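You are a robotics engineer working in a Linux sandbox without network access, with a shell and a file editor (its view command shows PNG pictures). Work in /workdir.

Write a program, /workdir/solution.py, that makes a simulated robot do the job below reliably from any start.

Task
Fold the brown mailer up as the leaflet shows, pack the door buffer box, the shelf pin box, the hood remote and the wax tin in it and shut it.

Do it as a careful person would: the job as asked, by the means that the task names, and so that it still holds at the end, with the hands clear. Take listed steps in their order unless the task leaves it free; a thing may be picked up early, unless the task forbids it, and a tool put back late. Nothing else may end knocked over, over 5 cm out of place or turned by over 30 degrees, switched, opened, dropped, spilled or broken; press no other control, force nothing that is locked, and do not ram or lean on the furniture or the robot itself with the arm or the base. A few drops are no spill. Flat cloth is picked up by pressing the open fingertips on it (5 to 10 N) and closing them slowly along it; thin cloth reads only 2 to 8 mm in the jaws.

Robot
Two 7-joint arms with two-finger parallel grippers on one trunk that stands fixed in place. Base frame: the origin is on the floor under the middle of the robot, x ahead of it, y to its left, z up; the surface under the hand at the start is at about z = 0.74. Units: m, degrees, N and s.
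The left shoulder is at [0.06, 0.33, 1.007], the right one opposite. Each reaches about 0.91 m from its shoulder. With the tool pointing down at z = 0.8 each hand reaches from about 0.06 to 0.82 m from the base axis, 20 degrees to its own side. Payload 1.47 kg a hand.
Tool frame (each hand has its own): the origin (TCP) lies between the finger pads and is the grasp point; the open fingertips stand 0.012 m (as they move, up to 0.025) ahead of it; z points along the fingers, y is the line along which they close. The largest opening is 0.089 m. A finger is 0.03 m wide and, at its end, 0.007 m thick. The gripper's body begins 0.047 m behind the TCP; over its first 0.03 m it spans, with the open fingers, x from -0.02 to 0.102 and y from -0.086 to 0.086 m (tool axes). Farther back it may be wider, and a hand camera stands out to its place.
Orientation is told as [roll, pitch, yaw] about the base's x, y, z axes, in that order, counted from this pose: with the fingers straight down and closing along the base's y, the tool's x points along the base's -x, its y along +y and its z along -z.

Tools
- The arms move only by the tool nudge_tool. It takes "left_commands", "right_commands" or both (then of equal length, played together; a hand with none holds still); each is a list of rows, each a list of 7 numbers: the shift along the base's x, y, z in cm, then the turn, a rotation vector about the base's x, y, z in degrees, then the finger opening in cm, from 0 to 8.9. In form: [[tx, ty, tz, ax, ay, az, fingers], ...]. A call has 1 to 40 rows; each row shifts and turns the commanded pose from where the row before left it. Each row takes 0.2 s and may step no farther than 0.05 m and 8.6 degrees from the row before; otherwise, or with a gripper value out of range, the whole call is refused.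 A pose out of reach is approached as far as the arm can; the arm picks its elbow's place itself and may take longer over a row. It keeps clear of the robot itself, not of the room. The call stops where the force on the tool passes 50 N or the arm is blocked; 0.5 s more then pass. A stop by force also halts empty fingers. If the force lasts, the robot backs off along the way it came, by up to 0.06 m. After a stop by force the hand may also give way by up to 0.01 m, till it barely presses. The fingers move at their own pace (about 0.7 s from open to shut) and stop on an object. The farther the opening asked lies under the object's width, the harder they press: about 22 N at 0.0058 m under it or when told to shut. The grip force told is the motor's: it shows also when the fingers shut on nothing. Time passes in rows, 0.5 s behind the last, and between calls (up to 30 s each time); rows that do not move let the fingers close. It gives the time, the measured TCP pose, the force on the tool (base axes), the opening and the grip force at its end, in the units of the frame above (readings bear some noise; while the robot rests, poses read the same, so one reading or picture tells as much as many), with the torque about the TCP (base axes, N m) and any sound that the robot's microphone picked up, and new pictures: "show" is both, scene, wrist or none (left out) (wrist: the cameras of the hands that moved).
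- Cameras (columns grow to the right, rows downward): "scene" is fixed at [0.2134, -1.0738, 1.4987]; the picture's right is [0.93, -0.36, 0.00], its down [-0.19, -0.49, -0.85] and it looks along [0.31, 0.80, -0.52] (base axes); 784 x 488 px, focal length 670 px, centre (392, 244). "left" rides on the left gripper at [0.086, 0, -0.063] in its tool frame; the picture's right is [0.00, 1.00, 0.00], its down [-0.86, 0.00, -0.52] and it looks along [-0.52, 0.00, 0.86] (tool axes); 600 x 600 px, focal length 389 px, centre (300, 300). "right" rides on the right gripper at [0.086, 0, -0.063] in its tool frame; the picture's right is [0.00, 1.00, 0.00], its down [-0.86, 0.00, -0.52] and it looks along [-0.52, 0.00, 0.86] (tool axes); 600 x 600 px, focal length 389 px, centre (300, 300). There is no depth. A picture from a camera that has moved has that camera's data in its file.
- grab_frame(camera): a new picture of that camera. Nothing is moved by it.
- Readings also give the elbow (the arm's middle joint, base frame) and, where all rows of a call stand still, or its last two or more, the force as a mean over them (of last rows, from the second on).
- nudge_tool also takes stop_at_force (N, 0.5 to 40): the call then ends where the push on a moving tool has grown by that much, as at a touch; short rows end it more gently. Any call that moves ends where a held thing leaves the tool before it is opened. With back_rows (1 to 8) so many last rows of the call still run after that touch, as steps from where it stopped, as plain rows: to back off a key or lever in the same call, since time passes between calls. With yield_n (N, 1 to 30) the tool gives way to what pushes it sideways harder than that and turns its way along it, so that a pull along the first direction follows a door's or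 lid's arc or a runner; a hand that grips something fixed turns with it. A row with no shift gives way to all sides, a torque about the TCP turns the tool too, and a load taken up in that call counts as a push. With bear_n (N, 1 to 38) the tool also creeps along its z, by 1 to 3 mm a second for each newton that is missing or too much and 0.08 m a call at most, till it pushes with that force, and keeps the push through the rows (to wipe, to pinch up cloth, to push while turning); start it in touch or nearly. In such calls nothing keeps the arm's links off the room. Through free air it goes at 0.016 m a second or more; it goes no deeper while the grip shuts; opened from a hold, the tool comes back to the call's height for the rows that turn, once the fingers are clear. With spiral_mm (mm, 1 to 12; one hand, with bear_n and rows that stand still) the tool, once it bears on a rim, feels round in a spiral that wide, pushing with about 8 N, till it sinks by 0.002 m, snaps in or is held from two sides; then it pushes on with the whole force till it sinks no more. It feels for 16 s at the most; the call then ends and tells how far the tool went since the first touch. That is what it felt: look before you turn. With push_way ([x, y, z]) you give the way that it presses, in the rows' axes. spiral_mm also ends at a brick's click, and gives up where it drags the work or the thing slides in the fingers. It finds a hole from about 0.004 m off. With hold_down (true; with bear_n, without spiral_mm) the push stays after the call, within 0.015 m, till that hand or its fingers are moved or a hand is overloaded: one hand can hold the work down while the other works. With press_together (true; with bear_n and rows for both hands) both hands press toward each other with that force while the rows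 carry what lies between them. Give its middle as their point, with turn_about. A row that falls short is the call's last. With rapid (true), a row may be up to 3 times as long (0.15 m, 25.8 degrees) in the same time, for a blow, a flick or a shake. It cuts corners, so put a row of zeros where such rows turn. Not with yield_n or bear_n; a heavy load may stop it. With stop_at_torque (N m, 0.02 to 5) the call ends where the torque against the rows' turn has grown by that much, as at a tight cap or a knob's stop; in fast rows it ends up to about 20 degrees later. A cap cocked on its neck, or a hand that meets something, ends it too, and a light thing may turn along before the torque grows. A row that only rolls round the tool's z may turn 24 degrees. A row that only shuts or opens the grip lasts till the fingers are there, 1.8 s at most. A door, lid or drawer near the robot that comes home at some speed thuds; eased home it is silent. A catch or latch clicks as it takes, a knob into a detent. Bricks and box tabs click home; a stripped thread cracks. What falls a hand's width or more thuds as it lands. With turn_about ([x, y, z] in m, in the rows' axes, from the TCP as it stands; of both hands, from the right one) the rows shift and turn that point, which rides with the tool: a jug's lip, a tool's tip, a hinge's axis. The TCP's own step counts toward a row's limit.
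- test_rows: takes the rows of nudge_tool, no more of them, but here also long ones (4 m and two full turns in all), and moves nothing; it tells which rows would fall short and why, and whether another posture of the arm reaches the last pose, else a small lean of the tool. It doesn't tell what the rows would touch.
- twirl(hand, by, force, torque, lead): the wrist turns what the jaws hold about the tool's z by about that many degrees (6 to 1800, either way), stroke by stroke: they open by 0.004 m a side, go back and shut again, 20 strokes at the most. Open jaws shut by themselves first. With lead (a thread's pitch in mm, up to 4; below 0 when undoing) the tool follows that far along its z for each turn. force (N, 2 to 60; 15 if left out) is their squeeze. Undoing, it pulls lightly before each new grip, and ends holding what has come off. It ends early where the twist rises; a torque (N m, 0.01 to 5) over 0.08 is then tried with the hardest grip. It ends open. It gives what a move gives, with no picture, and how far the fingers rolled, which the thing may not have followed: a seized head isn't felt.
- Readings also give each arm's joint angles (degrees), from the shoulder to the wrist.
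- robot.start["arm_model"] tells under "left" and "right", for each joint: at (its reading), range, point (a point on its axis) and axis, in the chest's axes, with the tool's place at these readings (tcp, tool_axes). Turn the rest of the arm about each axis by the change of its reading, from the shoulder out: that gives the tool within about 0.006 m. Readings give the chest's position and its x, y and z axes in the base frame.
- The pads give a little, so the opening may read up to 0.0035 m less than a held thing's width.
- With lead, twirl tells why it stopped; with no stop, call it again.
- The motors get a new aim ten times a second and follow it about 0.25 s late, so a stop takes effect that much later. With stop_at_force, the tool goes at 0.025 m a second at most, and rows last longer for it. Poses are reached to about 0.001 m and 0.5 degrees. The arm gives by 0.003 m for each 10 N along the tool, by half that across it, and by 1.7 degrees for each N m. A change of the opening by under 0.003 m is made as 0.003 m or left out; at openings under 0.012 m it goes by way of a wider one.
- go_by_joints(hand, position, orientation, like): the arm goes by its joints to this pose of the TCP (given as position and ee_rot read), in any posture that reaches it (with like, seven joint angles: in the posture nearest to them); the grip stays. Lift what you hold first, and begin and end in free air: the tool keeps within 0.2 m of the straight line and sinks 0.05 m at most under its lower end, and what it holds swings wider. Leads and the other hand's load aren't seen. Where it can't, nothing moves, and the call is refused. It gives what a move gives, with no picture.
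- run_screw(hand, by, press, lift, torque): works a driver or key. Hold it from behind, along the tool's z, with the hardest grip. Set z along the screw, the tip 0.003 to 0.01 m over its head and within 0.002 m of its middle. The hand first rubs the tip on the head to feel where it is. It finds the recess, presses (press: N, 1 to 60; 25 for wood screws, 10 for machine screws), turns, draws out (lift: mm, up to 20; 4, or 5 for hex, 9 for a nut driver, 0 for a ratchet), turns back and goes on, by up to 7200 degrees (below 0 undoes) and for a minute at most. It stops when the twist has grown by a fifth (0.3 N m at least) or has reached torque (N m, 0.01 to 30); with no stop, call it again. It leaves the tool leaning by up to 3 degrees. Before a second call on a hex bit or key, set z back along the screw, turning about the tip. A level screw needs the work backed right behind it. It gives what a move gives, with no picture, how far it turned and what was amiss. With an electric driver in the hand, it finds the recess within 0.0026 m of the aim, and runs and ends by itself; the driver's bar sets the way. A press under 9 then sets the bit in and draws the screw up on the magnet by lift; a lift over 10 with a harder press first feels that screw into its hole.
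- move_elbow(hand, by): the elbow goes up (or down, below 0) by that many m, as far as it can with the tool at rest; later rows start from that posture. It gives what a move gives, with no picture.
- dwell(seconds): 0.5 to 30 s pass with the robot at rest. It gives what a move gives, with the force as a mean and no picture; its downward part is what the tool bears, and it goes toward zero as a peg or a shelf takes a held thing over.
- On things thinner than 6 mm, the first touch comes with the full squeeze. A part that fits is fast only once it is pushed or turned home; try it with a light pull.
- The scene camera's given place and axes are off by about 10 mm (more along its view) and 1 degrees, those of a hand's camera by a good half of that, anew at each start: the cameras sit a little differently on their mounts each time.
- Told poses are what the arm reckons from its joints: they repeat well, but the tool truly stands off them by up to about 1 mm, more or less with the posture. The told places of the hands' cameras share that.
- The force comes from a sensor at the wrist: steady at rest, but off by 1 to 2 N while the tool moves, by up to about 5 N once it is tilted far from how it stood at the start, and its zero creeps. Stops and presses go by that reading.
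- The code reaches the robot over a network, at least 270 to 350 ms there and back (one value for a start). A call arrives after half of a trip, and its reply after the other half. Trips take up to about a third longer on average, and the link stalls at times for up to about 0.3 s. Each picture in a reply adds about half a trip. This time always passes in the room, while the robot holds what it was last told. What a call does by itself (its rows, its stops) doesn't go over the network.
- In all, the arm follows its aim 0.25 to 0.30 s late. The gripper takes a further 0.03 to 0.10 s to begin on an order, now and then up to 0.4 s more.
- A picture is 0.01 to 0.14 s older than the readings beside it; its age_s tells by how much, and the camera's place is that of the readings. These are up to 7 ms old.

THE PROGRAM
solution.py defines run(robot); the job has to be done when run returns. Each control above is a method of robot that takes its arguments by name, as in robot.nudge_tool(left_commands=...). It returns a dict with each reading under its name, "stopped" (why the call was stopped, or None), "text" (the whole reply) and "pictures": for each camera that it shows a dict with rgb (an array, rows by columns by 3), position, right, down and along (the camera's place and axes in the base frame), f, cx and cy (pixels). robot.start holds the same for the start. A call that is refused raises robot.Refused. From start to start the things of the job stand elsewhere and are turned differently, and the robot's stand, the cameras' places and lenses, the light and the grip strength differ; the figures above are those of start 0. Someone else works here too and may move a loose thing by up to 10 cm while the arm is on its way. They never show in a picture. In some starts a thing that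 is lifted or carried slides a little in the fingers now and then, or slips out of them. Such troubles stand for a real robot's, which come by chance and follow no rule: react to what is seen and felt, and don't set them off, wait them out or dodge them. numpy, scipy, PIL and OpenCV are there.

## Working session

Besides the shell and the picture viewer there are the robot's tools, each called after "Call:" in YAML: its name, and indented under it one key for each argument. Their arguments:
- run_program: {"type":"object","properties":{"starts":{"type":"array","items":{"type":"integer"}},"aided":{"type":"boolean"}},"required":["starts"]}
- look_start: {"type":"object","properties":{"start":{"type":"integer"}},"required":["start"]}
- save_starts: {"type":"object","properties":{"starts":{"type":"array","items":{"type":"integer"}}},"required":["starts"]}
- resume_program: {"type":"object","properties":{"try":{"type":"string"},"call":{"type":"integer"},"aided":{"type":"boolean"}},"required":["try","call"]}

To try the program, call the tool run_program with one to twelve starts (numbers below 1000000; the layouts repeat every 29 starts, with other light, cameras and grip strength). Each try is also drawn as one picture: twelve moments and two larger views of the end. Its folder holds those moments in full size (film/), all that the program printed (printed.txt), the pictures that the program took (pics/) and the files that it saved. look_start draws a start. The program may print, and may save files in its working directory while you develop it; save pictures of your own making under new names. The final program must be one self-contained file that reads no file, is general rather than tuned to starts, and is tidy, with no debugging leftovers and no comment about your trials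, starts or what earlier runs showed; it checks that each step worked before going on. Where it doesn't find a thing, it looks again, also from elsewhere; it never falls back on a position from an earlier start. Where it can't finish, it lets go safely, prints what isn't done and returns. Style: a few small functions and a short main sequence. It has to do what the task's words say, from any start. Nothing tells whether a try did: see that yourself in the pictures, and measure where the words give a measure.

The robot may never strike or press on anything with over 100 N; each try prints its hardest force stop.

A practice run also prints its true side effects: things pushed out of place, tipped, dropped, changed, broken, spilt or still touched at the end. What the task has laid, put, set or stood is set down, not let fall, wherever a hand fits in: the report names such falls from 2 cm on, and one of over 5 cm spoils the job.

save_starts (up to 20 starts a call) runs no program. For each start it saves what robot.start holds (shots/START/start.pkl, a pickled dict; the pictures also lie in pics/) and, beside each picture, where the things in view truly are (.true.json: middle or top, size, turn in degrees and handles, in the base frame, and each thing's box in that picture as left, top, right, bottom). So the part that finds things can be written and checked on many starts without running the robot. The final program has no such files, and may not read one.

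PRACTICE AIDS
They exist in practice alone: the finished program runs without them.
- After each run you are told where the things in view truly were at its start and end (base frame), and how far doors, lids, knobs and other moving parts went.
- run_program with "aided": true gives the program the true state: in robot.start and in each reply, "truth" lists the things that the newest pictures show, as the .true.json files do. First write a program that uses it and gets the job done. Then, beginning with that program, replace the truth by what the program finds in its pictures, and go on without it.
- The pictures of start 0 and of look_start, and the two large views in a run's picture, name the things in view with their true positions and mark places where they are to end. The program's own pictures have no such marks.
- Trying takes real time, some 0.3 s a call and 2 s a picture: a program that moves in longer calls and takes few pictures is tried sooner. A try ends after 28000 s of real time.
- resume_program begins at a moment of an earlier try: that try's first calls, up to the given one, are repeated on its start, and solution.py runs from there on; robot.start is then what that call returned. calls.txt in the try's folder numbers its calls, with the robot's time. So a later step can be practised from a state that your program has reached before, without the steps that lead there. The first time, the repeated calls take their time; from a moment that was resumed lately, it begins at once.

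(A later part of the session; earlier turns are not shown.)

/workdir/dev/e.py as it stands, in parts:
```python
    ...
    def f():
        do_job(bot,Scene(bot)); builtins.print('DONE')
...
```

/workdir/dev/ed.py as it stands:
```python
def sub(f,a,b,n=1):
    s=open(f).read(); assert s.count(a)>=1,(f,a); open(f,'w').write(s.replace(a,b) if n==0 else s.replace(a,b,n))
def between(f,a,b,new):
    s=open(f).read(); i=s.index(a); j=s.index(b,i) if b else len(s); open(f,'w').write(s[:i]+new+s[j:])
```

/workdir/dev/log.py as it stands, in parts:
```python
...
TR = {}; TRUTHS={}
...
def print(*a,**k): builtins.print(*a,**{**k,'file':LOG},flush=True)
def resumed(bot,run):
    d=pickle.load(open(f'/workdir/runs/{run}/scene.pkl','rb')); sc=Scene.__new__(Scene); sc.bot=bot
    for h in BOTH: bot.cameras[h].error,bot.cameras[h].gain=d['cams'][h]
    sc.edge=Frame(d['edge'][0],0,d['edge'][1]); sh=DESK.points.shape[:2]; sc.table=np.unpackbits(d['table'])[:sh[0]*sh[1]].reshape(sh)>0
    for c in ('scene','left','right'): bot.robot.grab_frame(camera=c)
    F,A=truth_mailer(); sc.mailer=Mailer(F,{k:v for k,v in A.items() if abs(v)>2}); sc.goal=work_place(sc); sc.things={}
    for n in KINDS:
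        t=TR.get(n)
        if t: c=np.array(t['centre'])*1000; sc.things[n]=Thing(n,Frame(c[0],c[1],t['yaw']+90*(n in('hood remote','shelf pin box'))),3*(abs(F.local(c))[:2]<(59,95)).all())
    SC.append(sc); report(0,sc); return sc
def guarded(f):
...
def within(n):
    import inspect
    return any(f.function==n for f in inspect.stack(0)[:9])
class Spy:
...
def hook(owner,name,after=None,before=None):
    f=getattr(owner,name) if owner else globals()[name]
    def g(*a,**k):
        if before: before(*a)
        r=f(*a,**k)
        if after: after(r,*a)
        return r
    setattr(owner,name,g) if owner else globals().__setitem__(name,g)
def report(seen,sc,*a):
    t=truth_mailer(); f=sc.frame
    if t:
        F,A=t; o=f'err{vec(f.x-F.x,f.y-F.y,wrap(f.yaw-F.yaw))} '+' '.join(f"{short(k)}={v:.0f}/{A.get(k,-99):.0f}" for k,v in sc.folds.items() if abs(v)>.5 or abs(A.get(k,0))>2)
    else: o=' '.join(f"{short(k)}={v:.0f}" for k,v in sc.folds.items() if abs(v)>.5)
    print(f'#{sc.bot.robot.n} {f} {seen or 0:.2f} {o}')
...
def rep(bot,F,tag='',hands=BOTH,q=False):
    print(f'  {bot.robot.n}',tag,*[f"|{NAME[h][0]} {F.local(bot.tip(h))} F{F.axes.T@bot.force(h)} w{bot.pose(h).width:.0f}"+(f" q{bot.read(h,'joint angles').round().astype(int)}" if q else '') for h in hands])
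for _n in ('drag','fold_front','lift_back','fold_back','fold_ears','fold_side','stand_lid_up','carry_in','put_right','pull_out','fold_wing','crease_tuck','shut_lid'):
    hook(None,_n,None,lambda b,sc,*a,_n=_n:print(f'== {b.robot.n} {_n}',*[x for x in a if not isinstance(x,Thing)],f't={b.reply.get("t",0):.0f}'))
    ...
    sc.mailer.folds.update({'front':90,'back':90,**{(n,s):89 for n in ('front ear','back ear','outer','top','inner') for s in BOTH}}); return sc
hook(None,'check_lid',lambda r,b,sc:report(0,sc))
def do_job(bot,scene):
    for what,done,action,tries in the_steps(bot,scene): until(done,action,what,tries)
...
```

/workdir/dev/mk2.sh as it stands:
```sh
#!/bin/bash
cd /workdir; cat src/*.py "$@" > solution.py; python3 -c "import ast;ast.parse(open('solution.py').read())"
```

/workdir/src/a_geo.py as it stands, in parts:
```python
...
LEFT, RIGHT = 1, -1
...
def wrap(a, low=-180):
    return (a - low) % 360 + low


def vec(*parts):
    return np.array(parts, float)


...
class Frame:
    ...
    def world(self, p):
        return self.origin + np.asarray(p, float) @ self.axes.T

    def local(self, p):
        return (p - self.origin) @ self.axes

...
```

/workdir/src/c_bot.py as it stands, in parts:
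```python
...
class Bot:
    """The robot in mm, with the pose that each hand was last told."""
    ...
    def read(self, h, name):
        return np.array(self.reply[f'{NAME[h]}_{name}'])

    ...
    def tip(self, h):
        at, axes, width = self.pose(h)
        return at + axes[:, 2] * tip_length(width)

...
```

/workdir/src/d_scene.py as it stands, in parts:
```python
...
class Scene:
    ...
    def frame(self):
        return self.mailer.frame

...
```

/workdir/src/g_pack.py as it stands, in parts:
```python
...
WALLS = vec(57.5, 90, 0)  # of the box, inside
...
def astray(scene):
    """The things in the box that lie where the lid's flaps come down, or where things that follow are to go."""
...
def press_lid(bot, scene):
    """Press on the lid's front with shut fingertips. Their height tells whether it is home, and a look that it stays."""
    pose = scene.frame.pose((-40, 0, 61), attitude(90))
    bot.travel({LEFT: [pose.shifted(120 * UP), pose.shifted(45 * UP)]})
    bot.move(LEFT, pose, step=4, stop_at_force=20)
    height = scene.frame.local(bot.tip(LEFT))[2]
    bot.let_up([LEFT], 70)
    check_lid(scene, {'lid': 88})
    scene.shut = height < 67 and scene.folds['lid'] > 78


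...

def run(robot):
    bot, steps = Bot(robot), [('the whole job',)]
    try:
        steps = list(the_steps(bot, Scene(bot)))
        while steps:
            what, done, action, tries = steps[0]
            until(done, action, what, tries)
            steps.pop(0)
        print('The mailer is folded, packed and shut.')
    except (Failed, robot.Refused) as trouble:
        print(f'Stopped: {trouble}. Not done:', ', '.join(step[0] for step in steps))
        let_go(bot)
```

```bash
cd /workdir && cat > /tmp/e1.py <<'EOF'
exec(open('dev/ed.py').read())
sub('src/g_pack.py','''    """Press on the lid's front with shut fingertips. Their height tells whether it is home, and a look that it stays."""''',
'''    """Press on the lid's front with shut fingertips. Their height tells that it is home, a look that it stays."""''')
s=open('dev/log.py').read()
s=s.replace("hook(None,'check_lid',lambda r,b,sc:report(0,sc))\n","")
s=s.replace("SC.append(sc); report(0,sc); return sc","sc.shut=False; SC.append(sc); report(0,sc); return sc")
s=s.replace("'crease_tuck','shut_lid'):","'crease_tuck','shut_lid','lead_lid_down','press_lid'):")
s=s.replace("def run(robot):\n    bot=Bot(Spy(robot))\n    def f():\n        do_job","def run(robot):\n    bot=Bot(Spy(robot))\n    def f():\n        do_job")
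s+='''
PL=[]
def mailer_fit(r,v,m,l=(),*a):
    if within('place') and not l:
        p=r[0].frame.world([-WALLS,WALLS]); PL.append((p,r[1]))
        if len(PL)%2==0: print(f'  hold {SC[0].bot.robot.n} d={abs(PL[-1][0]-PL[-2][0]).max():.1f} s={PL[-2][1]:.2f}/{PL[-1][1]:.2f}',*[SC[0].frame.local(SC[0].bot.tip(h)) for h in SC[0].bot.bearing])
hook(None,'fit_mailer',mailer_fit)
def looked_in(r,b,sc,h):
    o=[]
    for th in sc.packed:
        t=TR.get(th.name); p=sc.frame.local(th.frame.origin)[:2]
        e=t and vec(th.frame.x-t['centre'][0]*1000,th.frame.y-t['centre'][1]*1000,wrap(2*(th.frame.yaw-t['yaw']-90*(th.name in('hood remote','shelf pin box'))))/2*(th.name!='wax tin'))
        o.append(f"{th.name[0]}{p} y{wrap(2*(th.frame.yaw-sc.frame.yaw))/2*(not th.round):.0f} e{e}")
    print('  look_in',b.robot.n,*o,astray(sc))
hook(None,'look_in',looked_in)
hook(Bot,'let_up',None,lambda b,hs,z:within('press_lid') and rep(b,SC[0].frame,'pressed',[LEFT]))
'''
open('dev/log.py','w').write(s)
EOF
python3 /tmp/e1.py; cat dev/e.py; awk 'length>120{print FILENAME":"FNR}' src/*.py; dev/mk2.sh dev/log.py dev/e.py; cat src/b_see.py | sed -n 200,322p
```

```text
def run(robot):
    bot=Bot(Spy(robot))
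    def f():
        do_job(bot,Scene(bot)); builtins.print('DONE')
    guarded(f)
            for x, y, yaw in np.vstack([np.eye(3), -np.eye(3)]) * (size, size, size / 3):
                moved = Mailer(Frame(mailer.frame.x + x, mailer.frame.y + y, mailer.frame.yaw + yaw), mailer.folds)
                if (gained := overlap(views, moved)) > score + 50:
                    mailer, score, better = moved, gained, True
    return mailer


def choose_folds(views, mailer, choices):
    """The mailer with that choice of crease angles which covers most card; in doubt the first."""
    mailers = [Mailer(mailer.frame, {**mailer.folds, **choice}) for choice in choices]
    scores = [overlap(views, each) + 250 * (each is mailers[0]) for each in mailers]
    return mailers[np.argmax(scores)]


def fit_mailer(views, mailer, loose=(), **options):
    """The mailer moved, and its loose creases turned, to match the pictures; and how well it does."""
    def make(x):
        return Mailer(Frame(*x[:3]), {**mailer.folds, **dict(zip(loose, x[3:]))})

    f = mailer.frame
    x, seen = fit(views, make, [f.x, f.y, f.yaw] + [mailer.folds[name] for name in loose],
                  [30, 30, 10] + [10] * len(loose), **options)
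    return make(x), seen


def bare_table(views):
    """The cells of DESK that show the grey table top."""
    votes = 0
    for view in views:
        seen = view.from_above(view.clear, DESK, 0) > 0
        colours = view.from_above(view.colours, DESK, 0)
        grey, light = seen & (np.ptp(colours, axis=2) < 0.15), colours.mean(2)
        votes = votes + 2 * (grey & (light > np.percentile(light[grey], 85) - 0.95)) - 1 * seen
    bare = cv2.morphologyEx(np.uint8(votes > 0), cv2.MORPH_OPEN, np.ones((3, 3)))
    _, labels, sizes, _ = cv2.connectedComponentsWithStats(bare)
    return (labels > 0) & (sizes[labels, cv2.CC_STAT_AREA] > 1000)


def near_edge(bare):
    """A frame on the table's near edge, straight ahead of the robot and facing inward."""
    rows = np.flatnonzero(bare.any(1))
    x, y = DESK.points[rows, bare[rows].argmax(1), :2].T
    lines = [(x[i] - slope * y[i], slope) for i in range(0, len(x), 4) for slope in np.arange(-0.3, 0.3, 0.005)]
    start, slope = max(lines, key=lambda line: np.sum(abs(x - line[0] - line[1] * y) < 5))
    on = abs(x - start - slope * y) < 7
    slope, start = np.polyfit(y[on], x[on], 1)
    return Frame(start - DESK.step / 2, 0, -azimuth_of((1, slope)))


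def mosaic(views, chart, z):
    """The log colours of what lies at this height, mostly from the nearest views."""
    total, weights = 0, 1e-9
    for view in views:
        weight = view.weight(chart, z)[..., None]
        total, weights = total + weight * view.from_above(view.colours, chart, z), weights + weight
    return np.float32(total / weights)


def painted(name, yaw, step, ground, slant):
    """The thing seen from above on a ground of that colour, its sides reaching as far as `slant`;
    and how far each cell lies outside of it, which is endlessly far where its look is not known."""
    def distance(patch, shift=0):
        x, y, length, width, radius, _ = patch
        out = abs(Frame(0, 0, yaw).local(points - shift)[..., :2] - (x, y)) - (length / 2, width / 2) + radius
        return np.linalg.norm(np.maximum(out, 0), axis=2) + np.minimum(out.max(2), 0) - radius

    points, patches = around(BASE, 60, step).points, KINDS[name].patches
    outside = np.min([distance(patches[0], k * slant) for k in np.linspace(0, 1, 5)], 0)
    picture = np.zeros(points.shape) + ground
    sides = (outside + 0.5, vec(*patches[0][5]) - 0.45)
    for cells, colour in [sides] + [(distance(each), each[5]) for each in patches]:
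        picture += np.clip(0.5 - cells / max(step, 2), 0, 1)[..., None] * (colour - picture)
    return np.float32(picture @ HUES), np.where(outside > -KINDS[name].known, outside, np.inf)


def edges_of(image):
    """The image's gradients, all of much the same strength, so that shadows count for little."""
    slopes = np.dstack(np.gradient(cv2.GaussianBlur(image, (0, 0), 1), axis=(0, 1)))
    return slopes / (np.linalg.norm(slopes, axis=2, keepdims=True) + 0.03)


def correlation(image, picture, mask):
    """For each cell of the image, how well what lies round it correlates with the masked picture."""
    mask = np.float32(mask / mask.sum())
    picture = picture - np.tensordot(mask, picture)
    shared = sum(cv2.filter2D(image[..., c], -1, mask * picture[..., c]) for c in range(image.shape[2]))
    varied = cv2.filter2D(np.sum(image ** 2, 2), -1, mask) - np.sum(cv2.filter2D(image, -1, mask) ** 2, 2)
    return shared / np.sqrt((abs(varied) + 0.005) * np.tensordot(mask, picture ** 2).sum())


def matches(name, views, chart, yaws, floor, slant=0 * UP):
    """Yield the frames where the painted thing is most like the pictures, and how much."""
    image, scores = mosaic(views, chart, floor + KINDS[name].height) @ HUES, []
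    edges = edges_of(image)
    for yaw in yaws:
        picture, outside = painted(name, yaw, chart.step, SHADED_CARD if floor else SHADED_TABLE, slant)
        score = correlation(image, picture, outside < 6)
        if slant.any():
            score = 0.4 * score + 0.6 * correlation(edges, edges_of(picture), outside < 3)
        scores.append(score)
    scores, turns = np.max(scores, 0), np.argmax(scores, 0)
    for _ in range(4):
        cell = np.unravel_index(scores.argmax(), scores.shape)
        yield Frame(*chart.points[cell][:2], yaws[turns[cell]]), scores[cell]
        scores[np.linalg.norm(chart.points - chart.points[cell], axis=2) < 40] = -1


def search_thing(name, views, chart, floor=0, least=0.55):
    """The thing, searched for coarsely on the chart and then finely, or None if it is not seen.
    In the chart's middle, where it is expected, a fainter match will do."""
    height, no_turn, found = KINDS[name].height, name == 'wax tin', []
    for rough, _ in matches(name, views, chart, [0] if no_turn else np.arange(0, 360, 12), floor):
        yaws = [0] if no_turn else rough.yaw + np.add.outer((0, 180), np.arange(-12, 13, 2)).ravel()
        for view in sorted(views, key=lambda view: -view.weight(around(rough, 36, 12), floor + height).min())[:2]:
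            sight = view.place - rough.origin
            found.append(next(matches(name, [view], around(rough, 64, 1), yaws, floor,
                                      sight * (1, 1, 0) * height / sight[2])))
        if max(score for _, score in found) > 0.62:
            break
    frame, score = max(found, key=lambda each: each[1])
    if np.linalg.norm(frame.origin - chart.points.mean((0, 1))) < 12:
        least = min(least, 0.45)
    return Thing(name, frame, floor) if score > least else None
```

Call:
run_program:
  starts: [716,717,721,694,695,696,697,698]
  aided: true

```text
start 716: the program ran to its end; ended at 1382 s after 513 calls; force stops 0; side effects: none; picture: runs/108_start716/film.png
truly, at the start (base frame, m): brown mailer middle [0.572, 0.03, 0.741], turned -57.0 degrees; door buffer box middle [0.594, -0.308, 0.748], turned 4.0 degrees; brown mailer inside top [0.575, 0.032, 0.743], turned -57.0 degrees; shelf pin box middle [0.724, 0.306, 0.749], turned -48.0 degrees; hood remote middle [0.764, -0.203, 0.748], turned -152.0 degrees; wax tin middle [0.575, 0.267, 0.749], turned 145.0 degrees; brown mailer left inner wall middle [0.464, 0.198, 0.741], turned to 0.0 degrees (shut 90.0, open 0.0); brown mailer left wall top middle [0.483, 0.169, 0.741], turned to 0.0 degrees (shut 90.0, open 0.0); brown mailer right front ear middle [0.562, -0.12, 0.741], turned to -0.0 degrees (shut 90.0, open 0.0); brown mailer left outer wall middle [0.502, 0.139, 0.741], turned to -0.0 degrees (shut 90.0, open 0.0); brown mailer left back ear middle [0.581, 0.18, 0.741], turned to 0.0 degrees (shut 90.0, open 0.0); brown mailer left front ear middle [0.431, 0.084, 0.741], turned to -0.0 degrees (shut 90.0, open 0.0); brown mailer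 right inner wall middle [0.679, -0.138, 0.741], turned to 0.0 degrees (shut 90.0, open 0.0); brown mailer right wall top middle [0.66, -0.109, 0.741], turned to 0.0 degrees (shut 90.0, open 0.0); brown mailer right outer wall middle [0.642, -0.08, 0.741], turned to -0.0 degrees (shut 90.0, open 0.0); brown mailer front wall middle [0.496, -0.019, 0.741], turned to 0.0 degrees (shut 90.0, open 0.0)
truly, at the end (base frame, m): brown mailer right wall top middle [0.494, -0.066, 0.804], turned to 92.9 degrees (shut 90.0, open 0.0); brown mailer left wall top middle [0.49, 0.124, 0.804], turned to 91.2 degrees (shut 90.0, open 0.0); brown mailer right outer wall middle [0.494, -0.069, 0.773], turned to 89.6 degrees (shut 90.0, open 0.0); brown mailer right lid wing middle [0.495, -0.058, 0.779], turned to 89.0 degrees (shut 90.0, open 0.0); brown mailer left outer wall middle [0.49, 0.128, 0.773], turned to 89.6 degrees (shut 90.0, open 0.0); brown mailer left lid wing middle [0.491, 0.116, 0.779], turned to 89.0 degrees (shut 90.0, open 0.0); brown mailer right inner wall middle [0.494, -0.062, 0.773], turned to 86.4 degrees (shut 90.0, open 0.0); brown mailer left inner wall middle [0.491, 0.12, 0.773], turned to 88.2 degrees (shut 90.0, open 0.0); brown mailer lid middle [0.493, 0.029, 0.802], turned to 91.2 degrees (shut 90.0, open 0.0); brown mailer back wall middle [0.551, 0.03, 0.773], turned to 91.1 degrees (shut 90.0, open 0.0); brown mailer front wall middle [0.433, 0.028, 0.773], turned to 89.3 degrees (shut 90.0, open 0.0); brown mailer tuck flap middle [0.436, 0.028, 0.772], turned to 88.4 degrees (shut 90.0, open 0.0)
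truly, parts that move: brown mailer left inner wall turns from 90 (shut) to 0 (open) degrees: 0 at the start, 0 to 107.8 on the way, 88.2 at the end; brown mailer left wall top turns from 90 (shut) to 0 (open) degrees: 0 at the start, -0.5 to 98.2 on the way, 91.2 at the end; brown mailer right front ear turns from 90 (shut) to 0 (open) degrees: -0 at the start, -2.2 to 135.4 on the way, 89.5 at the end; brown mailer left outer wall turns from 90 (shut) to 0 (open) degrees: -0 at the start, -0 to 90.4 on the way, 89.6 at the end; brown mailer left back ear turns from 90 (shut) to 0 (open) degrees: 0 at the start, -2.5 to 131.9 on the way, 89.5 at the end; brown mailer left front ear turns from 90 (shut) to 0 (open) degrees: -0 at the start, -2.2 to 134.4 on the way, 89.5 at the end; brown mailer right inner wall turns from 90 (shut) to 0 (open) degrees: 0 at the start, 0 to 108.2 on the way, 86.4 at the end; brown mailer right wall top turns from 90 (shut) to 0 (open) degrees: 0 at the start, -0.6 to 98.3 on the way, 92.9 at the end
DONE

start 717: the program ran to its end; ended at 1230 s after 475 calls; force stops 0; side effects: none; picture: runs/108_start717/film.png
truly, at the start (base frame, m): brown mailer middle [0.571, -0.006, 0.741], turned -109.0 degrees; door buffer box middle [0.501, -0.342, 0.748], turned -89.0 degrees; brown mailer inside top [0.575, -0.007, 0.743], turned -109.0 degrees; shelf pin box middle [0.791, 0.192, 0.749], turned -134.0 degrees; hood remote middle [0.632, -0.295, 0.748], turned -77.0 degrees; wax tin middle [0.674, 0.306, 0.749], turned -53.0 degrees; brown mailer left front ear middle [0.527, 0.138, 0.741], turned to -0.0 degrees (shut 90.0, open 0.0); brown mailer front wall middle [0.486, 0.024, 0.741], turned to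 0.0 degrees (shut 90.0, open 0.0); brown mailer left outer wall middle [0.614, 0.117, 0.741], turned to -0.0 degrees (shut 90.0, open 0.0); brown mailer left wall top middle [0.625, 0.15, 0.741], turned to 0.0 degrees (shut 90.0, open 0.0); brown mailer left inner wall middle [0.637, 0.182, 0.741], turned to 0.0 degrees (shut 90.0, open 0.0); brown mailer right front ear middle [0.447, -0.09, 0.741], turned to -0.0 degrees (shut 90.0, open 0.0); brown mailer right inner wall middle [0.505, -0.193, 0.741], turned to 0.0 degrees (shut 90.0, open 0.0); brown mailer right wall top middle [0.516, -0.161, 0.741], turned to 0.0 degrees (shut 90.0, open 0.0); brown mailer right outer wall middle [0.528, -0.128, 0.741], turned to -0.0 degrees (shut 90.0, open 0.0); brown mailer left back ear middle [0.695, 0.079, 0.741], turned to 0.0 degrees (shut 90.0, open 0.0)
truly, at the end (base frame, m): brown mailer right wall top middle [0.484, -0.103, 0.804], turned to 93.3 degrees (shut 90.0, open 0.0); brown mailer left wall top middle [0.492, 0.087, 0.805], turned to 86.4 degrees (shut 90.0, open 0.0); brown mailer right outer wall middle [0.484, -0.106, 0.773], turned to 89.6 degrees (shut 90.0, open 0.0); brown mailer right lid wing middle [0.485, -0.095, 0.779], turned to 89.0 degrees (shut 90.0, open 0.0); brown mailer left outer wall middle [0.492, 0.09, 0.773], turned to 89.6 degrees (shut 90.0, open 0.0); brown mailer left lid wing middle [0.493, 0.079, 0.779], turned to 89.1 degrees (shut 90.0, open 0.0); brown mailer right inner wall middle [0.484, -0.099, 0.773], turned to 86.0 degrees (shut 90.0, open 0.0); brown mailer left inner wall middle [0.492, 0.083, 0.774], turned to 93.0 degrees (shut 90.0, open 0.0); brown mailer lid middle [0.489, -0.008, 0.802], turned to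 91.5 degrees (shut 90.0, open 0.0); brown mailer back wall middle [0.546, -0.01, 0.773], turned to 90.8 degrees (shut 90.0, open 0.0); brown mailer front wall middle [0.429, -0.005, 0.773], turned to 89.5 degrees (shut 90.0, open 0.0); brown mailer tuck flap middle [0.432, -0.006, 0.772], turned to 88.1 degrees (shut 90.0, open 0.0)
truly, parts that move: brown mailer left front ear turns from 90 (shut) to 0 (open) degrees: -0 at the start, -2 to 137 on the way, 89.5 at the end; brown mailer front wall turns from 90 (shut) to 0 (open) degrees: 0 at the start, 0 to 135.9 on the way, 89.5 at the end; brown mailer left outer wall turns from 90 (shut) to 0 (open) degrees: -0 at the start, -0 to 90.4 on the way, 89.6 at the end; brown mailer left wall top turns from 90 (shut) to 0 (open) degrees: 0 at the start, -0.9 to 98.2 on the way, 86.4 at the end; brown mailer left inner wall turns from 90 (shut) to 0 (open) degrees: 0 at the start, 0 to 107 on the way, 93 at the end; brown mailer right front ear turns from 90 (shut) to 0 (open) degrees: -0 at the start, -2 to 138 on the way, 89.5 at the end; brown mailer right inner wall turns from 90 (shut) to 0 (open) degrees: 0 at the start, 0 to 107.4 on the way, 86 at the end; brown mailer right wall top turns from 90 (shut) to 0 (open) degrees: 0 at the start, -0.6 to 98.9 on the way, 93.3 at the end
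DONE

start 721: the program ran to its end; ended at 1475 s after 577 calls; force stops 0; side effects: none; picture: runs/108_start721/film.png
truly, at the start (base frame, m): brown mailer middle [0.648, 0.06, 0.741], turned 92.0 degrees; door buffer box middle [0.532, -0.242, 0.748], turned -153.0 degrees; brown mailer inside top [0.644, 0.06, 0.743], turned 92.0 degrees; shelf pin box middle [0.495, 0.293, 0.749], turned 57.0 degrees; hood remote middle [0.737, -0.273, 0.748], turned -176.0 degrees; wax tin middle [0.809, 0.214, 0.749], turned 173.0 degrees; brown mailer right lid wing middle [0.465, 0.165, 0.741], turned to 0.0 degrees (shut 90.0, open 0.0); brown mailer right back ear middle [0.555, 0.178, 0.741], turned to 0.0 degrees (shut 90.0, open 0.0); brown mailer lid middle [0.468, 0.054, 0.741], turned to -0.0 degrees (shut 90.0, open 0.0); brown mailer tuck flap middle [0.383, 0.052, 0.741], turned to -0.0 degrees (shut 90.0, open 0.0); brown mailer back wall middle [0.557, 0.057, 0.741], turned to -0.0 degrees (shut 90.0, open 0.0); brown mailer right outer wall middle [0.644, 0.19, 0.741], turned to -0.0 degrees (shut 90.0, open 0.0); brown mailer right wall top middle [0.643, 0.224, 0.741], turned to 0.0 degrees (shut 90.0, open 0.0); brown mailer right inner wall middle [0.642, 0.259, 0.741], turned to 0.0 degrees (shut 90.0, open 0.0); brown mailer left lid wing middle [0.471, -0.056, 0.741], turned to 0.0 degrees (shut 90.0, open 0.0); brown mailer left back ear middle [0.562, -0.064, 0.741], turned to 0.0 degrees (shut 90.0, open 0.0)
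truly, at the end (base frame, m): brown mailer left wall top middle [0.494, 0.146, 0.804], turned to 92.4 degrees (shut 90.0, open 0.0); brown mailer right wall top middle [0.485, -0.045, 0.804], turned to 93.9 degrees (shut 90.0, open 0.0); brown mailer left outer wall middle [0.494, 0.149, 0.773], turned to 89.6 degrees (shut 90.0, open 0.0); brown mailer left lid wing middle [0.494, 0.138, 0.779], turned to 89.0 degrees (shut 90.0, open 0.0); brown mailer right outer wall middle [0.485, -0.048, 0.773], turned to 89.6 degrees (shut 90.0, open 0.0); brown mailer right lid wing middle [0.486, -0.037, 0.779], turned to 89.0 degrees (shut 90.0, open 0.0); brown mailer left inner wall middle [0.493, 0.142, 0.773], turned to 86.9 degrees (shut 90.0, open 0.0); brown mailer right inner wall middle [0.486, -0.041, 0.773], turned to 85.5 degrees (shut 90.0, open 0.0); brown mailer lid middle [0.49, 0.051, 0.802], turned to 91.2 degrees (shut 90.0, open 0.0); brown mailer back wall middle [0.548, 0.048, 0.773], turned to 91.1 degrees (shut 90.0, open 0.0); brown mailer front wall middle [0.43, 0.053, 0.773], turned to 89.2 degrees (shut 90.0, open 0.0); brown mailer tuck flap middle [0.433, 0.053, 0.772], turned to 88.4 degrees (shut 90.0, open 0.0)
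truly, parts that move: brown mailer right lid wing turns from 90 (shut) to 0 (open) degrees: 0 at the start, -1.3 to 162.7 on the way, 89 at the end; brown mailer right back ear turns from 90 (shut) to 0 (open) degrees: 0 at the start, -1 to 133.3 on the way, 89.5 at the end; brown mailer lid turns from 90 (shut) to 0 (open) degrees: -0 at the start, -2.2 to 91.2 on the way, 91.2 at the end; brown mailer tuck flap turns from 90 (shut) to 0 (open) degrees: -0 at the start, -0 to 115.9 on the way, 88.4 at the end; brown mailer back wall turns from 90 (shut) to 0 (open) degrees: -0 at the start, -0 to 91.1 on the way, 91.1 at the end; brown mailer right outer wall turns from 90 (shut) to 0 (open) degrees: -0 at the start, -0 to 90.8 on the way, 89.6 at the end; brown mailer right wall top turns from 90 (shut) to 0 (open) degrees: 0 at the start, -0.1 to 98.3 on the way, 93.9 at the end; brown mailer right inner wall turns from 90 (shut) to 0 (open) degrees: 0 at the start, 0 to 109.3 on the way, 85.5 at the end
DONE

start 694: the program ran to its end; ended at 1327 s after 507 calls; force stops 0; side effects: none; picture: runs/108_start694/film.png
truly, at the start (base frame, m): brown mailer middle [0.533, -0.064, 0.741], turned -119.0 degrees; door buffer box middle [0.783, -0.355, 0.748], turned -150.0 degrees; brown mailer inside top [0.536, -0.066, 0.743], turned -119.0 degrees; shelf pin box middle [0.704, 0.214, 0.749], turned 128.0 degrees; hood remote middle [0.664, -0.431, 0.748], turned -109.0 degrees; wax tin middle [0.536, 0.231, 0.749], turned -60.0 degrees; brown mailer left front ear middle [0.514, 0.085, 0.741], turned to -0.0 degrees (shut 90.0, open 0.0); brown mailer front wall middle [0.454, -0.02, 0.741], turned to 0.0 degrees (shut 90.0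, open 0.0); brown mailer right wall top middle [0.452, -0.208, 0.741], turned to 0.0 degrees (shut 90.0, open 0.0); brown mailer right inner wall middle [0.435, -0.238, 0.741], turned to 0.0 degrees (shut 90.0, open 0.0); brown mailer right outer wall middle [0.469, -0.177, 0.741], turned to -0.0 degrees (shut 90.0, open 0.0); brown mailer left outer wall middle [0.596, 0.05, 0.741], turned to -0.0 degrees (shut 90.0, open 0.0); brown mailer right front ear middle [0.396, -0.126, 0.741], turned to -0.0 degrees (shut 90.0, open 0.0); brown mailer left wall top middle [0.613, 0.08, 0.741], turned to 0.0 degrees (shut 90.0, open 0.0); brown mailer left inner wall middle [0.63, 0.11, 0.741], turned to 0.0 degrees (shut 90.0, open 0.0); brown mailer right back ear middle [0.551, -0.213, 0.741], turned to 0.0 degrees (shut 90.0, open 0.0)
truly, at the end (base frame, m): brown mailer right wall top middle [0.489, -0.158, 0.804], turned to 93.0 degrees (shut 90.0, open 0.0); brown mailer left wall top middle [0.493, 0.033, 0.804], turned to 91.8 degrees (shut 90.0, open 0.0); brown mailer right outer wall middle [0.489, -0.161, 0.773], turned to 89.6 degrees (shut 90.0, open 0.0); brown mailer right lid wing middle [0.49, -0.15, 0.779], turned to 89.0 degrees (shut 90.0, open 0.0); brown mailer left outer wall middle [0.493, 0.036, 0.773], turned to 89.6 degrees (shut 90.0, open 0.0); brown mailer left lid wing middle [0.494, 0.025, 0.779], turned to 89.0 degrees (shut 90.0, open 0.0); brown mailer right inner wall middle [0.489, -0.154, 0.773], turned to 86.3 degrees (shut 90.0, open 0.0); brown mailer left inner wall middle [0.493, 0.029, 0.773], turned to 87.5 degrees (shut 90.0, open 0.0); brown mailer lid middle [0.492, -0.063, 0.802], turned to 91.5 degrees (shut 90.0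, open 0.0); brown mailer back wall middle [0.55, -0.064, 0.773], turned to 90.8 degrees (shut 90.0, open 0.0); brown mailer front wall middle [0.432, -0.061, 0.773], turned to 89.5 degrees (shut 90.0, open 0.0); brown mailer tuck flap middle [0.435, -0.061, 0.772], turned to 88.1 degrees (shut 90.0, open 0.0)
truly, parts that move: brown mailer left front ear turns from 90 (shut) to 0 (open) degrees: -0 at the start, -1.7 to 137.6 on the way, 89.5 at the end; brown mailer front wall turns from 90 (shut) to 0 (open) degrees: 0 at the start, 0 to 135.6 on the way, 89.5 at the end; brown mailer right wall top turns from 90 (shut) to 0 (open) degrees: 0 at the start, -0.6 to 98.9 on the way, 93 at the end; brown mailer right inner wall turns from 90 (shut) to 0 (open) degrees: 0 at the start, 0 to 108.2 on the way, 86.3 at the end; brown mailer right outer wall turns from 90 (shut) to 0 (open) degrees: -0 at the start, -0.1 to 90.4 on the way, 89.6 at the end; brown mailer left outer wall turns from 90 (shut) to 0 (open) degrees: -0 at the start, -0.2 to 90.4 on the way, 89.6 at the end; brown mailer right front ear turns from 90 (shut) to 0 (open) degrees: -0 at the start, -1.7 to 136.8 on the way, 89.5 at the end; brown mailer left wall top turns from 90 (shut) to 0 (open) degrees: 0 at the start, -0.5 to 98.3 on the way, 91.8 at the end
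DONE

start 695: the program ran to its end; ended at 1307 s after 516 calls; force stops 0; side effects: none; picture: runs/108_start695/film.png
truly, at the start (base frame, m): brown mailer middle [0.518, -0.038, 0.741], turned -103.0 degrees; door buffer box middle [0.471, -0.33, 0.748], turned 119.0 degrees; brown mailer inside top [0.522, -0.038, 0.743], turned -103.0 degrees; shelf pin box middle [0.569, 0.278, 0.749], turned -135.0 degrees; hood remote middle [0.811, -0.327, 0.748], turned 10.0 degrees; wax tin middle [0.449, 0.2, 0.749], turned 142.0 degrees; brown mailer left front ear middle [0.459, 0.101, 0.741], turned to -0.0 degrees (shut 90.0, open 0.0); brown mailer left outer wall middle [0.548, 0.089, 0.741], turned to -0.0 degrees (shut 90.0, open 0.0); brown mailer left wall top middle [0.556, 0.123, 0.741], turned to 0.0 degrees (shut 90.0, open 0.0); brown mailer front wall middle [0.431, -0.017, 0.741], turned to 0.0 degrees (shut 90.0, open 0.0); brown mailer left inner wall middle [0.563, 0.156, 0.741], turned to 0.0 degrees (shut 90.0, open 0.0); brown mailer left back ear middle [0.633, 0.06, 0.741], turned to 0.0 degrees (shut 90.0, open 0.0); brown mailer right inner wall middle [0.474, -0.232, 0.741], turned to 0.0 degrees (shut 90.0, open 0.0); brown mailer right wall top middle [0.481, -0.198, 0.741], turned to 0.0 degrees (shut 90.0, open 0.0); brown mailer right front ear middle [0.404, -0.136, 0.741], turned to -0.0 degrees (shut 90.0, open 0.0); brown mailer right outer wall middle [0.489, -0.164, 0.741], turned to -0.0 degrees (shut 90.0, open 0.0)
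truly, at the end (base frame, m): brown mailer left wall top middle [0.494, 0.056, 0.804], turned to 92.8 degrees (shut 90.0, open 0.0); brown mailer right wall top middle [0.489, -0.134, 0.804], turned to 93.0 degrees (shut 90.0, open 0.0); brown mailer left outer wall middle [0.495, 0.06, 0.773], turned to 89.6 degrees (shut 90.0, open 0.0); brown mailer left lid wing middle [0.495, 0.048, 0.779], turned to 89.0 degrees (shut 90.0, open 0.0); brown mailer right outer wall middle [0.488, -0.137, 0.773], turned to 89.6 degrees (shut 90.0, open 0.0); brown mailer right lid wing middle [0.489, -0.126, 0.779], turned to 89.0 degrees (shut 90.0, open 0.0); brown mailer left inner wall middle [0.494, 0.052, 0.773], turned to 86.5 degrees (shut 90.0, open 0.0); brown mailer right inner wall middle [0.489, -0.13, 0.773], turned to 86.3 degrees (shut 90.0, open 0.0); brown mailer lid middle [0.492, -0.039, 0.802], turned to 91.2 degrees (shut 90.0, open 0.0); brown mailer back wall middle [0.55, -0.041, 0.773], turned to 91.1 degrees (shut 90.0, open 0.0); brown mailer front wall middle [0.432, -0.037, 0.773], turned to 89.2 degrees (shut 90.0, open 0.0); brown mailer tuck flap middle [0.435, -0.037, 0.772], turned to 88.4 degrees (shut 90.0, open 0.0)
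truly, parts that move: brown mailer left front ear turns from 90 (shut) to 0 (open) degrees: -0 at the start, -1.9 to 136.4 on the way, 89.5 at the end; brown mailer left outer wall turns from 90 (shut) to 0 (open) degrees: -0 at the start, -0 to 90.4 on the way, 89.6 at the end; brown mailer left wall top turns from 90 (shut) to 0 (open) degrees: 0 at the start, -0.7 to 98.3 on the way, 92.8 at the end; brown mailer front wall turns from 90 (shut) to 0 (open) degrees: 0 at the start, 0 to 135.7 on the way, 89.2 at the end; brown mailer left inner wall turns from 90 (shut) to 0 (open) degrees: 0 at the start, 0 to 107.8 on the way, 86.5 at the end; brown mailer left back ear turns from 90 (shut) to 0 (open) degrees: 0 at the start, -2.9 to 134.5 on the way, 89.5 at the end; brown mailer right inner wall turns from 90 (shut) to 0 (open) degrees: 0 at the start, 0 to 109 on the way, 86.3 at the end; brown mailer right wall top turns from 90 (shut) to 0 (open) degrees: 0 at the start, -0.8 to 99 on the way, 93 at the end
DONE

start 696: the program ran to its end; ended at 1329 s after 508 calls; force stops 0; side effects: none; picture: runs/108_start696/film.png
truly, at the start (base frame, m): brown mailer middle [0.529, -0.102, 0.741], turned -99.0 degrees; door buffer box middle [0.627, -0.422, 0.748], turned -73.0 degrees; brown mailer inside top [0.533, -0.103, 0.743], turned -99.0 degrees; shelf pin box middle [0.659, 0.282, 0.749], turned 52.0 degrees; hood remote middle [0.654, -0.322, 0.748], turned 106.0 degrees; wax tin middle [0.744, 0.078, 0.749], turned 146.0 degrees; brown mailer right inner wall middle [0.496, -0.299, 0.741], turned to 0.0 degrees (shut 90.0, open 0.0); brown mailer right wall top middle [0.502, -0.265, 0.741], turned to 0.0 degrees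 (shut 90.0, open 0.0); brown mailer right outer wall middle [0.507, -0.231, 0.741], turned to -0.0 degrees (shut 90.0, open 0.0); brown mailer right front ear middle [0.421, -0.207, 0.741], turned to -0.0 degrees (shut 90.0, open 0.0); brown mailer right back ear middle [0.597, -0.237, 0.741], turned to 0.0 degrees (shut 90.0, open 0.0); brown mailer left front ear middle [0.461, 0.032, 0.741], turned to -0.0 degrees (shut 90.0, open 0.0); brown mailer left wall top middle [0.556, 0.06, 0.741], turned to 0.0 degrees (shut 90.0, open 0.0); brown mailer left inner wall middle [0.562, 0.094, 0.741], turned to 0.0 degrees (shut 90.0, open 0.0); brown mailer left outer wall middle [0.55, 0.026, 0.741], turned to -0.0 degrees (shut 90.0, open 0.0); brown mailer right lid wing middle [0.688, -0.241, 0.741], turned to 0.0 degrees (shut 90.0, open 0.0)
truly, at the end (base frame, m): brown mailer left wall top middle [0.484, 0.031, 0.804], turned to 90.6 degrees (shut 90.0, open 0.0); brown mailer right wall top middle [0.482, -0.159, 0.804], turned to 93.4 degrees (shut 90.0, open 0.0); brown mailer left outer wall middle [0.484, 0.035, 0.773], turned to 89.6 degrees (shut 90.0, open 0.0); brown mailer left lid wing middle [0.485, 0.024, 0.779], turned to 89.0 degrees (shut 90.0, open 0.0); brown mailer right outer wall middle [0.482, -0.162, 0.773], turned to 89.6 degrees (shut 90.0, open 0.0); brown mailer right lid wing middle [0.483, -0.151, 0.779], turned to 89.0 degrees (shut 90.0, open 0.0); brown mailer left inner wall middle [0.484, 0.028, 0.773], turned to 88.8 degrees (shut 90.0, open 0.0); brown mailer right inner wall middle [0.482, -0.155, 0.773], turned to 86.0 degrees (shut 90.0, open 0.0); brown mailer lid middle [0.484, -0.064, 0.802], turned to 91.4 degrees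 (shut 90.0, open 0.0); brown mailer back wall middle [0.542, -0.064, 0.773], turned to 90.9 degrees (shut 90.0, open 0.0); brown mailer front wall middle [0.424, -0.063, 0.773], turned to 89.5 degrees (shut 90.0, open 0.0); brown mailer tuck flap middle [0.427, -0.063, 0.772], turned to 88.1 degrees (shut 90.0, open 0.0)
truly, parts that move: brown mailer right inner wall turns from 90 (shut) to 0 (open) degrees: 0 at the start, 0 to 108.9 on the way, 86 at the end; brown mailer right wall top turns from 90 (shut) to 0 (open) degrees: 0 at the start, -0.7 to 98.7 on the way, 93.4 at the end; brown mailer right outer wall turns from 90 (shut) to 0 (open) degrees: -0 at the start, -0 to 90.6 on the way, 89.6 at the end; brown mailer right front ear turns from 90 (shut) to 0 (open) degrees: -0 at the start, -0.6 to 132.5 on the way, 89.5 at the end; brown mailer right back ear turns from 90 (shut) to 0 (open) degrees: 0 at the start, -1.1 to 133.1 on the way, 89.5 at the end; brown mailer left front ear turns from 90 (shut) to 0 (open) degrees: -0 at the start, -0.6 to 136.3 on the way, 89.5 at the end; brown mailer left wall top turns from 90 (shut) to 0 (open) degrees: 0 at the start, -0.8 to 92.1 on the way, 90.6 at the end; brown mailer left inner wall turns from 90 (shut) to 0 (open) degrees: 0 at the start, 0 to 109.3 on the way, 88.8 at the end
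DONE

start 697: the program ran to its end; ended at 1244 s after 464 calls; force stops 0; side effects: none; picture: runs/108_start697/film.png
truly, at the start (base frame, m): brown mailer middle [0.539, -0.02, 0.741], turned -69.0 degrees; door buffer box middle [0.476, -0.307, 0.748], turned -161.0 degrees; brown mailer inside top [0.543, -0.019, 0.743], turned -69.0 degrees; shelf pin box middle [0.802, 0.246, 0.749], turned -167.0 degrees; hood remote middle [0.716, -0.285, 0.748], turned -38.0 degrees; wax tin middle [0.691, 0.316, 0.749], turned -127.0 degrees; brown mailer right inner wall middle [0.612, -0.206, 0.741], turned to 0.0 degrees (shut 90.0, open 0.0); brown mailer right wall top middle [0.599, -0.174, 0.741], turned to 0.0 degrees (shut 90.0, open 0.0); brown mailer right outer wall middle [0.587, -0.141, 0.741], turned to -0.0 degrees (shut 90.0, open 0.0); brown mailer right front ear middle [0.5, -0.166, 0.741], turned to -0.0 degrees (shut 90.0, open 0.0); brown mailer right back ear middle [0.667, -0.101, 0.741], turned to 0.0 degrees (shut 90.0, open 0.0); brown mailer left wall top middle [0.479, 0.133, 0.741], turned to 0.0 degrees (shut 90.0, open 0.0); brown mailer left inner wall middle [0.467, 0.165, 0.741], turned to 0.0 degrees (shut 90.0, open 0.0); brown mailer left outer wall middle [0.492, 0.101, 0.741], turned to -0.0 degrees (shut 90.0, open 0.0); brown mailer left front ear middle [0.412, 0.06, 0.741], turned to -0.0 degrees (shut 90.0, open 0.0); brown mailer left back ear middle [0.578, 0.125, 0.741], turned to 0.0 degrees (shut 90.0, open 0.0)
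truly, at the end (base frame, m): brown mailer right wall top middle [0.49, -0.12, 0.804], turned to 93.1 degrees (shut 90.0, open 0.0); brown mailer left wall top middle [0.49, 0.07, 0.804], turned to 92.6 degrees (shut 90.0, open 0.0); brown mailer right outer wall middle [0.49, -0.123, 0.773], turned to 89.6 degrees (shut 90.0, open 0.0); brown mailer right lid wing middle [0.49, -0.112, 0.779], turned to 89.0 degrees (shut 90.0, open 0.0); brown mailer left outer wall middle [0.49, 0.074, 0.773], turned to 89.6 degrees (shut 90.0, open 0.0); brown mailer left lid wing middle [0.491, 0.063, 0.779], turned to 89.0 degrees (shut 90.0, open 0.0); brown mailer right inner wall middle [0.49, -0.116, 0.773], turned to 86.2 degrees (shut 90.0, open 0.0); brown mailer left inner wall middle [0.49, 0.067, 0.773], turned to 86.7 degrees (shut 90.0, open 0.0); brown mailer lid middle [0.49, -0.025, 0.802], turned to 91.4 degrees (shut 90.0, open 0.0); brown mailer back wall middle [0.548, -0.025, 0.773], turned to 90.9 degrees (shut 90.0, open 0.0); brown mailer front wall middle [0.43, -0.025, 0.773], turned to 89.3 degrees (shut 90.0, open 0.0); brown mailer tuck flap middle [0.433, -0.025, 0.772], turned to 88.2 degrees (shut 90.0, open 0.0)
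truly, parts that move: brown mailer right inner wall turns from 90 (shut) to 0 (open) degrees: 0 at the start, 0 to 109.4 on the way, 86.2 at the end; brown mailer right wall top turns from 90 (shut) to 0 (open) degrees: 0 at the start, -0.8 to 98.8 on the way, 93.1 at the end; brown mailer right outer wall turns from 90 (shut) to 0 (open) degrees: -0 at the start, -0.1 to 90.4 on the way, 89.6 at the end; brown mailer right front ear turns from 90 (shut) to 0 (open) degrees: -0 at the start, -2.6 to 135.1 on the way, 89.5 at the end; brown mailer right back ear turns from 90 (shut) to 0 (open) degrees: 0 at the start, -1.1 to 132.8 on the way, 89.5 at the end; brown mailer left wall top turns from 90 (shut) to 0 (open) degrees: 0 at the start, -0.1 to 98.2 on the way, 92.6 at the end; brown mailer left inner wall turns from 90 (shut) to 0 (open) degrees: 0 at the start, 0 to 107.7 on the way, 86.7 at the end; brown mailer left outer wall turns from 90 (shut) to 0 (open) degrees: -0 at the start, -0.1 to 90.4 on the way, 89.6 at the end
DONE

start 698: the program ran to its end; ended at 1414 s after 540 calls; force stops 0; side effects: none; picture: runs/108_start698/film.png
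truly, at the start (base frame, m): brown mailer middle [0.597, -0.004, 0.741], turned -122.0 degrees; door buffer box middle [0.566, -0.354, 0.748], turned -64.0 degrees; brown mailer inside top [0.601, -0.006, 0.743], turned -122.0 degrees; shelf pin box middle [0.645, 0.301, 0.749], turned -39.0 degrees; hood remote middle [0.758, -0.341, 0.748], turned 136.0 degrees; wax tin middle [0.475, 0.198, 0.749], turned 122.0 degrees; brown mailer right inner wall middle [0.491, -0.172, 0.741], turned to 0.0 degrees (shut 90.0, open 0.0); brown mailer right wall top middle [0.509, -0.143, 0.741], turned to 0.0 degrees (shut 90.0, open 0.0); brown mailer right outer wall middle [0.528, -0.113, 0.741], turned to -0.0 degrees (shut 90.0, open 0.0); brown mailer right front ear middle [0.457, -0.058, 0.741], turned to -0.0 degrees (shut 90.0, open 0.0); brown mailer front wall middle [0.521, 0.045, 0.741], turned to 0.0 degrees (shut 90.0, open 0.0); brown mailer right back ear middle [0.608, -0.154, 0.741], turned to 0.0 degrees (shut 90.0, open 0.0); brown mailer left front ear middle [0.587, 0.147, 0.741], turned to -0.0 degrees (shut 90.0, open 0.0); brown mailer left outer wall middle [0.667, 0.106, 0.741], turned to -0.0 degrees (shut 90.0, open 0.0); brown mailer right lid wing middle [0.69, -0.193, 0.741], turned to 0.0 degrees (shut 90.0, open 0.0); brown mailer left wall top middle [0.686, 0.136, 0.741], turned to 0.0 degrees (shut 90.0, open 0.0)
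truly, at the end (base frame, m): brown mailer left wall top middle [0.496, 0.089, 0.804], turned to 94.9 degrees (shut 90.0, open 0.0); brown mailer right wall top middle [0.489, -0.101, 0.804], turned to 92.9 degrees (shut 90.0, open 0.0); brown mailer left lid wing middle [0.496, 0.081, 0.779], turned to 88.0 degrees (shut 90.0, open 0.0); brown mailer left outer wall middle [0.496, 0.092, 0.773], turned to 89.6 degrees (shut 90.0, open 0.0); brown mailer right outer wall middle [0.489, -0.105, 0.773], turned to 89.6 degrees (shut 90.0, open 0.0); brown mailer right lid wing middle [0.49, -0.094, 0.779], turned to 89.0 degrees (shut 90.0, open 0.0); brown mailer left inner wall middle [0.496, 0.086, 0.773], turned to 85.5 degrees (shut 90.0, open 0.0); brown mailer right inner wall middle [0.489, -0.098, 0.773], turned to 86.4 degrees (shut 90.0, open 0.0); brown mailer lid middle [0.493, -0.006, 0.802], turned to 91.2 degrees (shut 90.0, open 0.0); brown mailer back wall middle [0.551, -0.008, 0.773], turned to 91.1 degrees (shut 90.0, open 0.0); brown mailer front wall middle [0.433, -0.004, 0.773], turned to 89.2 degrees (shut 90.0, open 0.0); brown mailer tuck flap middle [0.436, -0.004, 0.772], turned to 88.4 degrees (shut 90.0, open 0.0)
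truly, parts that move: brown mailer right inner wall turns from 90 (shut) to 0 (open) degrees: 0 at the start, 0 to 107.6 on the way, 86.4 at the end; brown mailer right wall top turns from 90 (shut) to 0 (open) degrees: 0 at the start, -0.1 to 98.6 on the way, 92.9 at the end; brown mailer right outer wall turns from 90 (shut) to 0 (open) degrees: -0 at the start, -0 to 90.4 on the way, 89.6 at the end; brown mailer right front ear turns from 90 (shut) to 0 (open) degrees: -0 at the start, -1.3 to 137.9 on the way, 89.5 at the end; brown mailer front wall turns from 90 (shut) to 0 (open) degrees: 0 at the start, 0 to 135.1 on the way, 89.2 at the end; brown mailer right back ear turns from 90 (shut) to 0 (open) degrees: 0 at the start, -1.3 to 131 on the way, 89.5 at the end; brown mailer left front ear turns from 90 (shut) to 0 (open) degrees: -0 at the start, -1.3 to 135.8 on the way, 89.5 at the end; brown mailer left outer wall turns from 90 (shut) to 0 (open) degrees: -0 at the start, -0 to 90.4 on the way, 89.6 at the end
DONE
```

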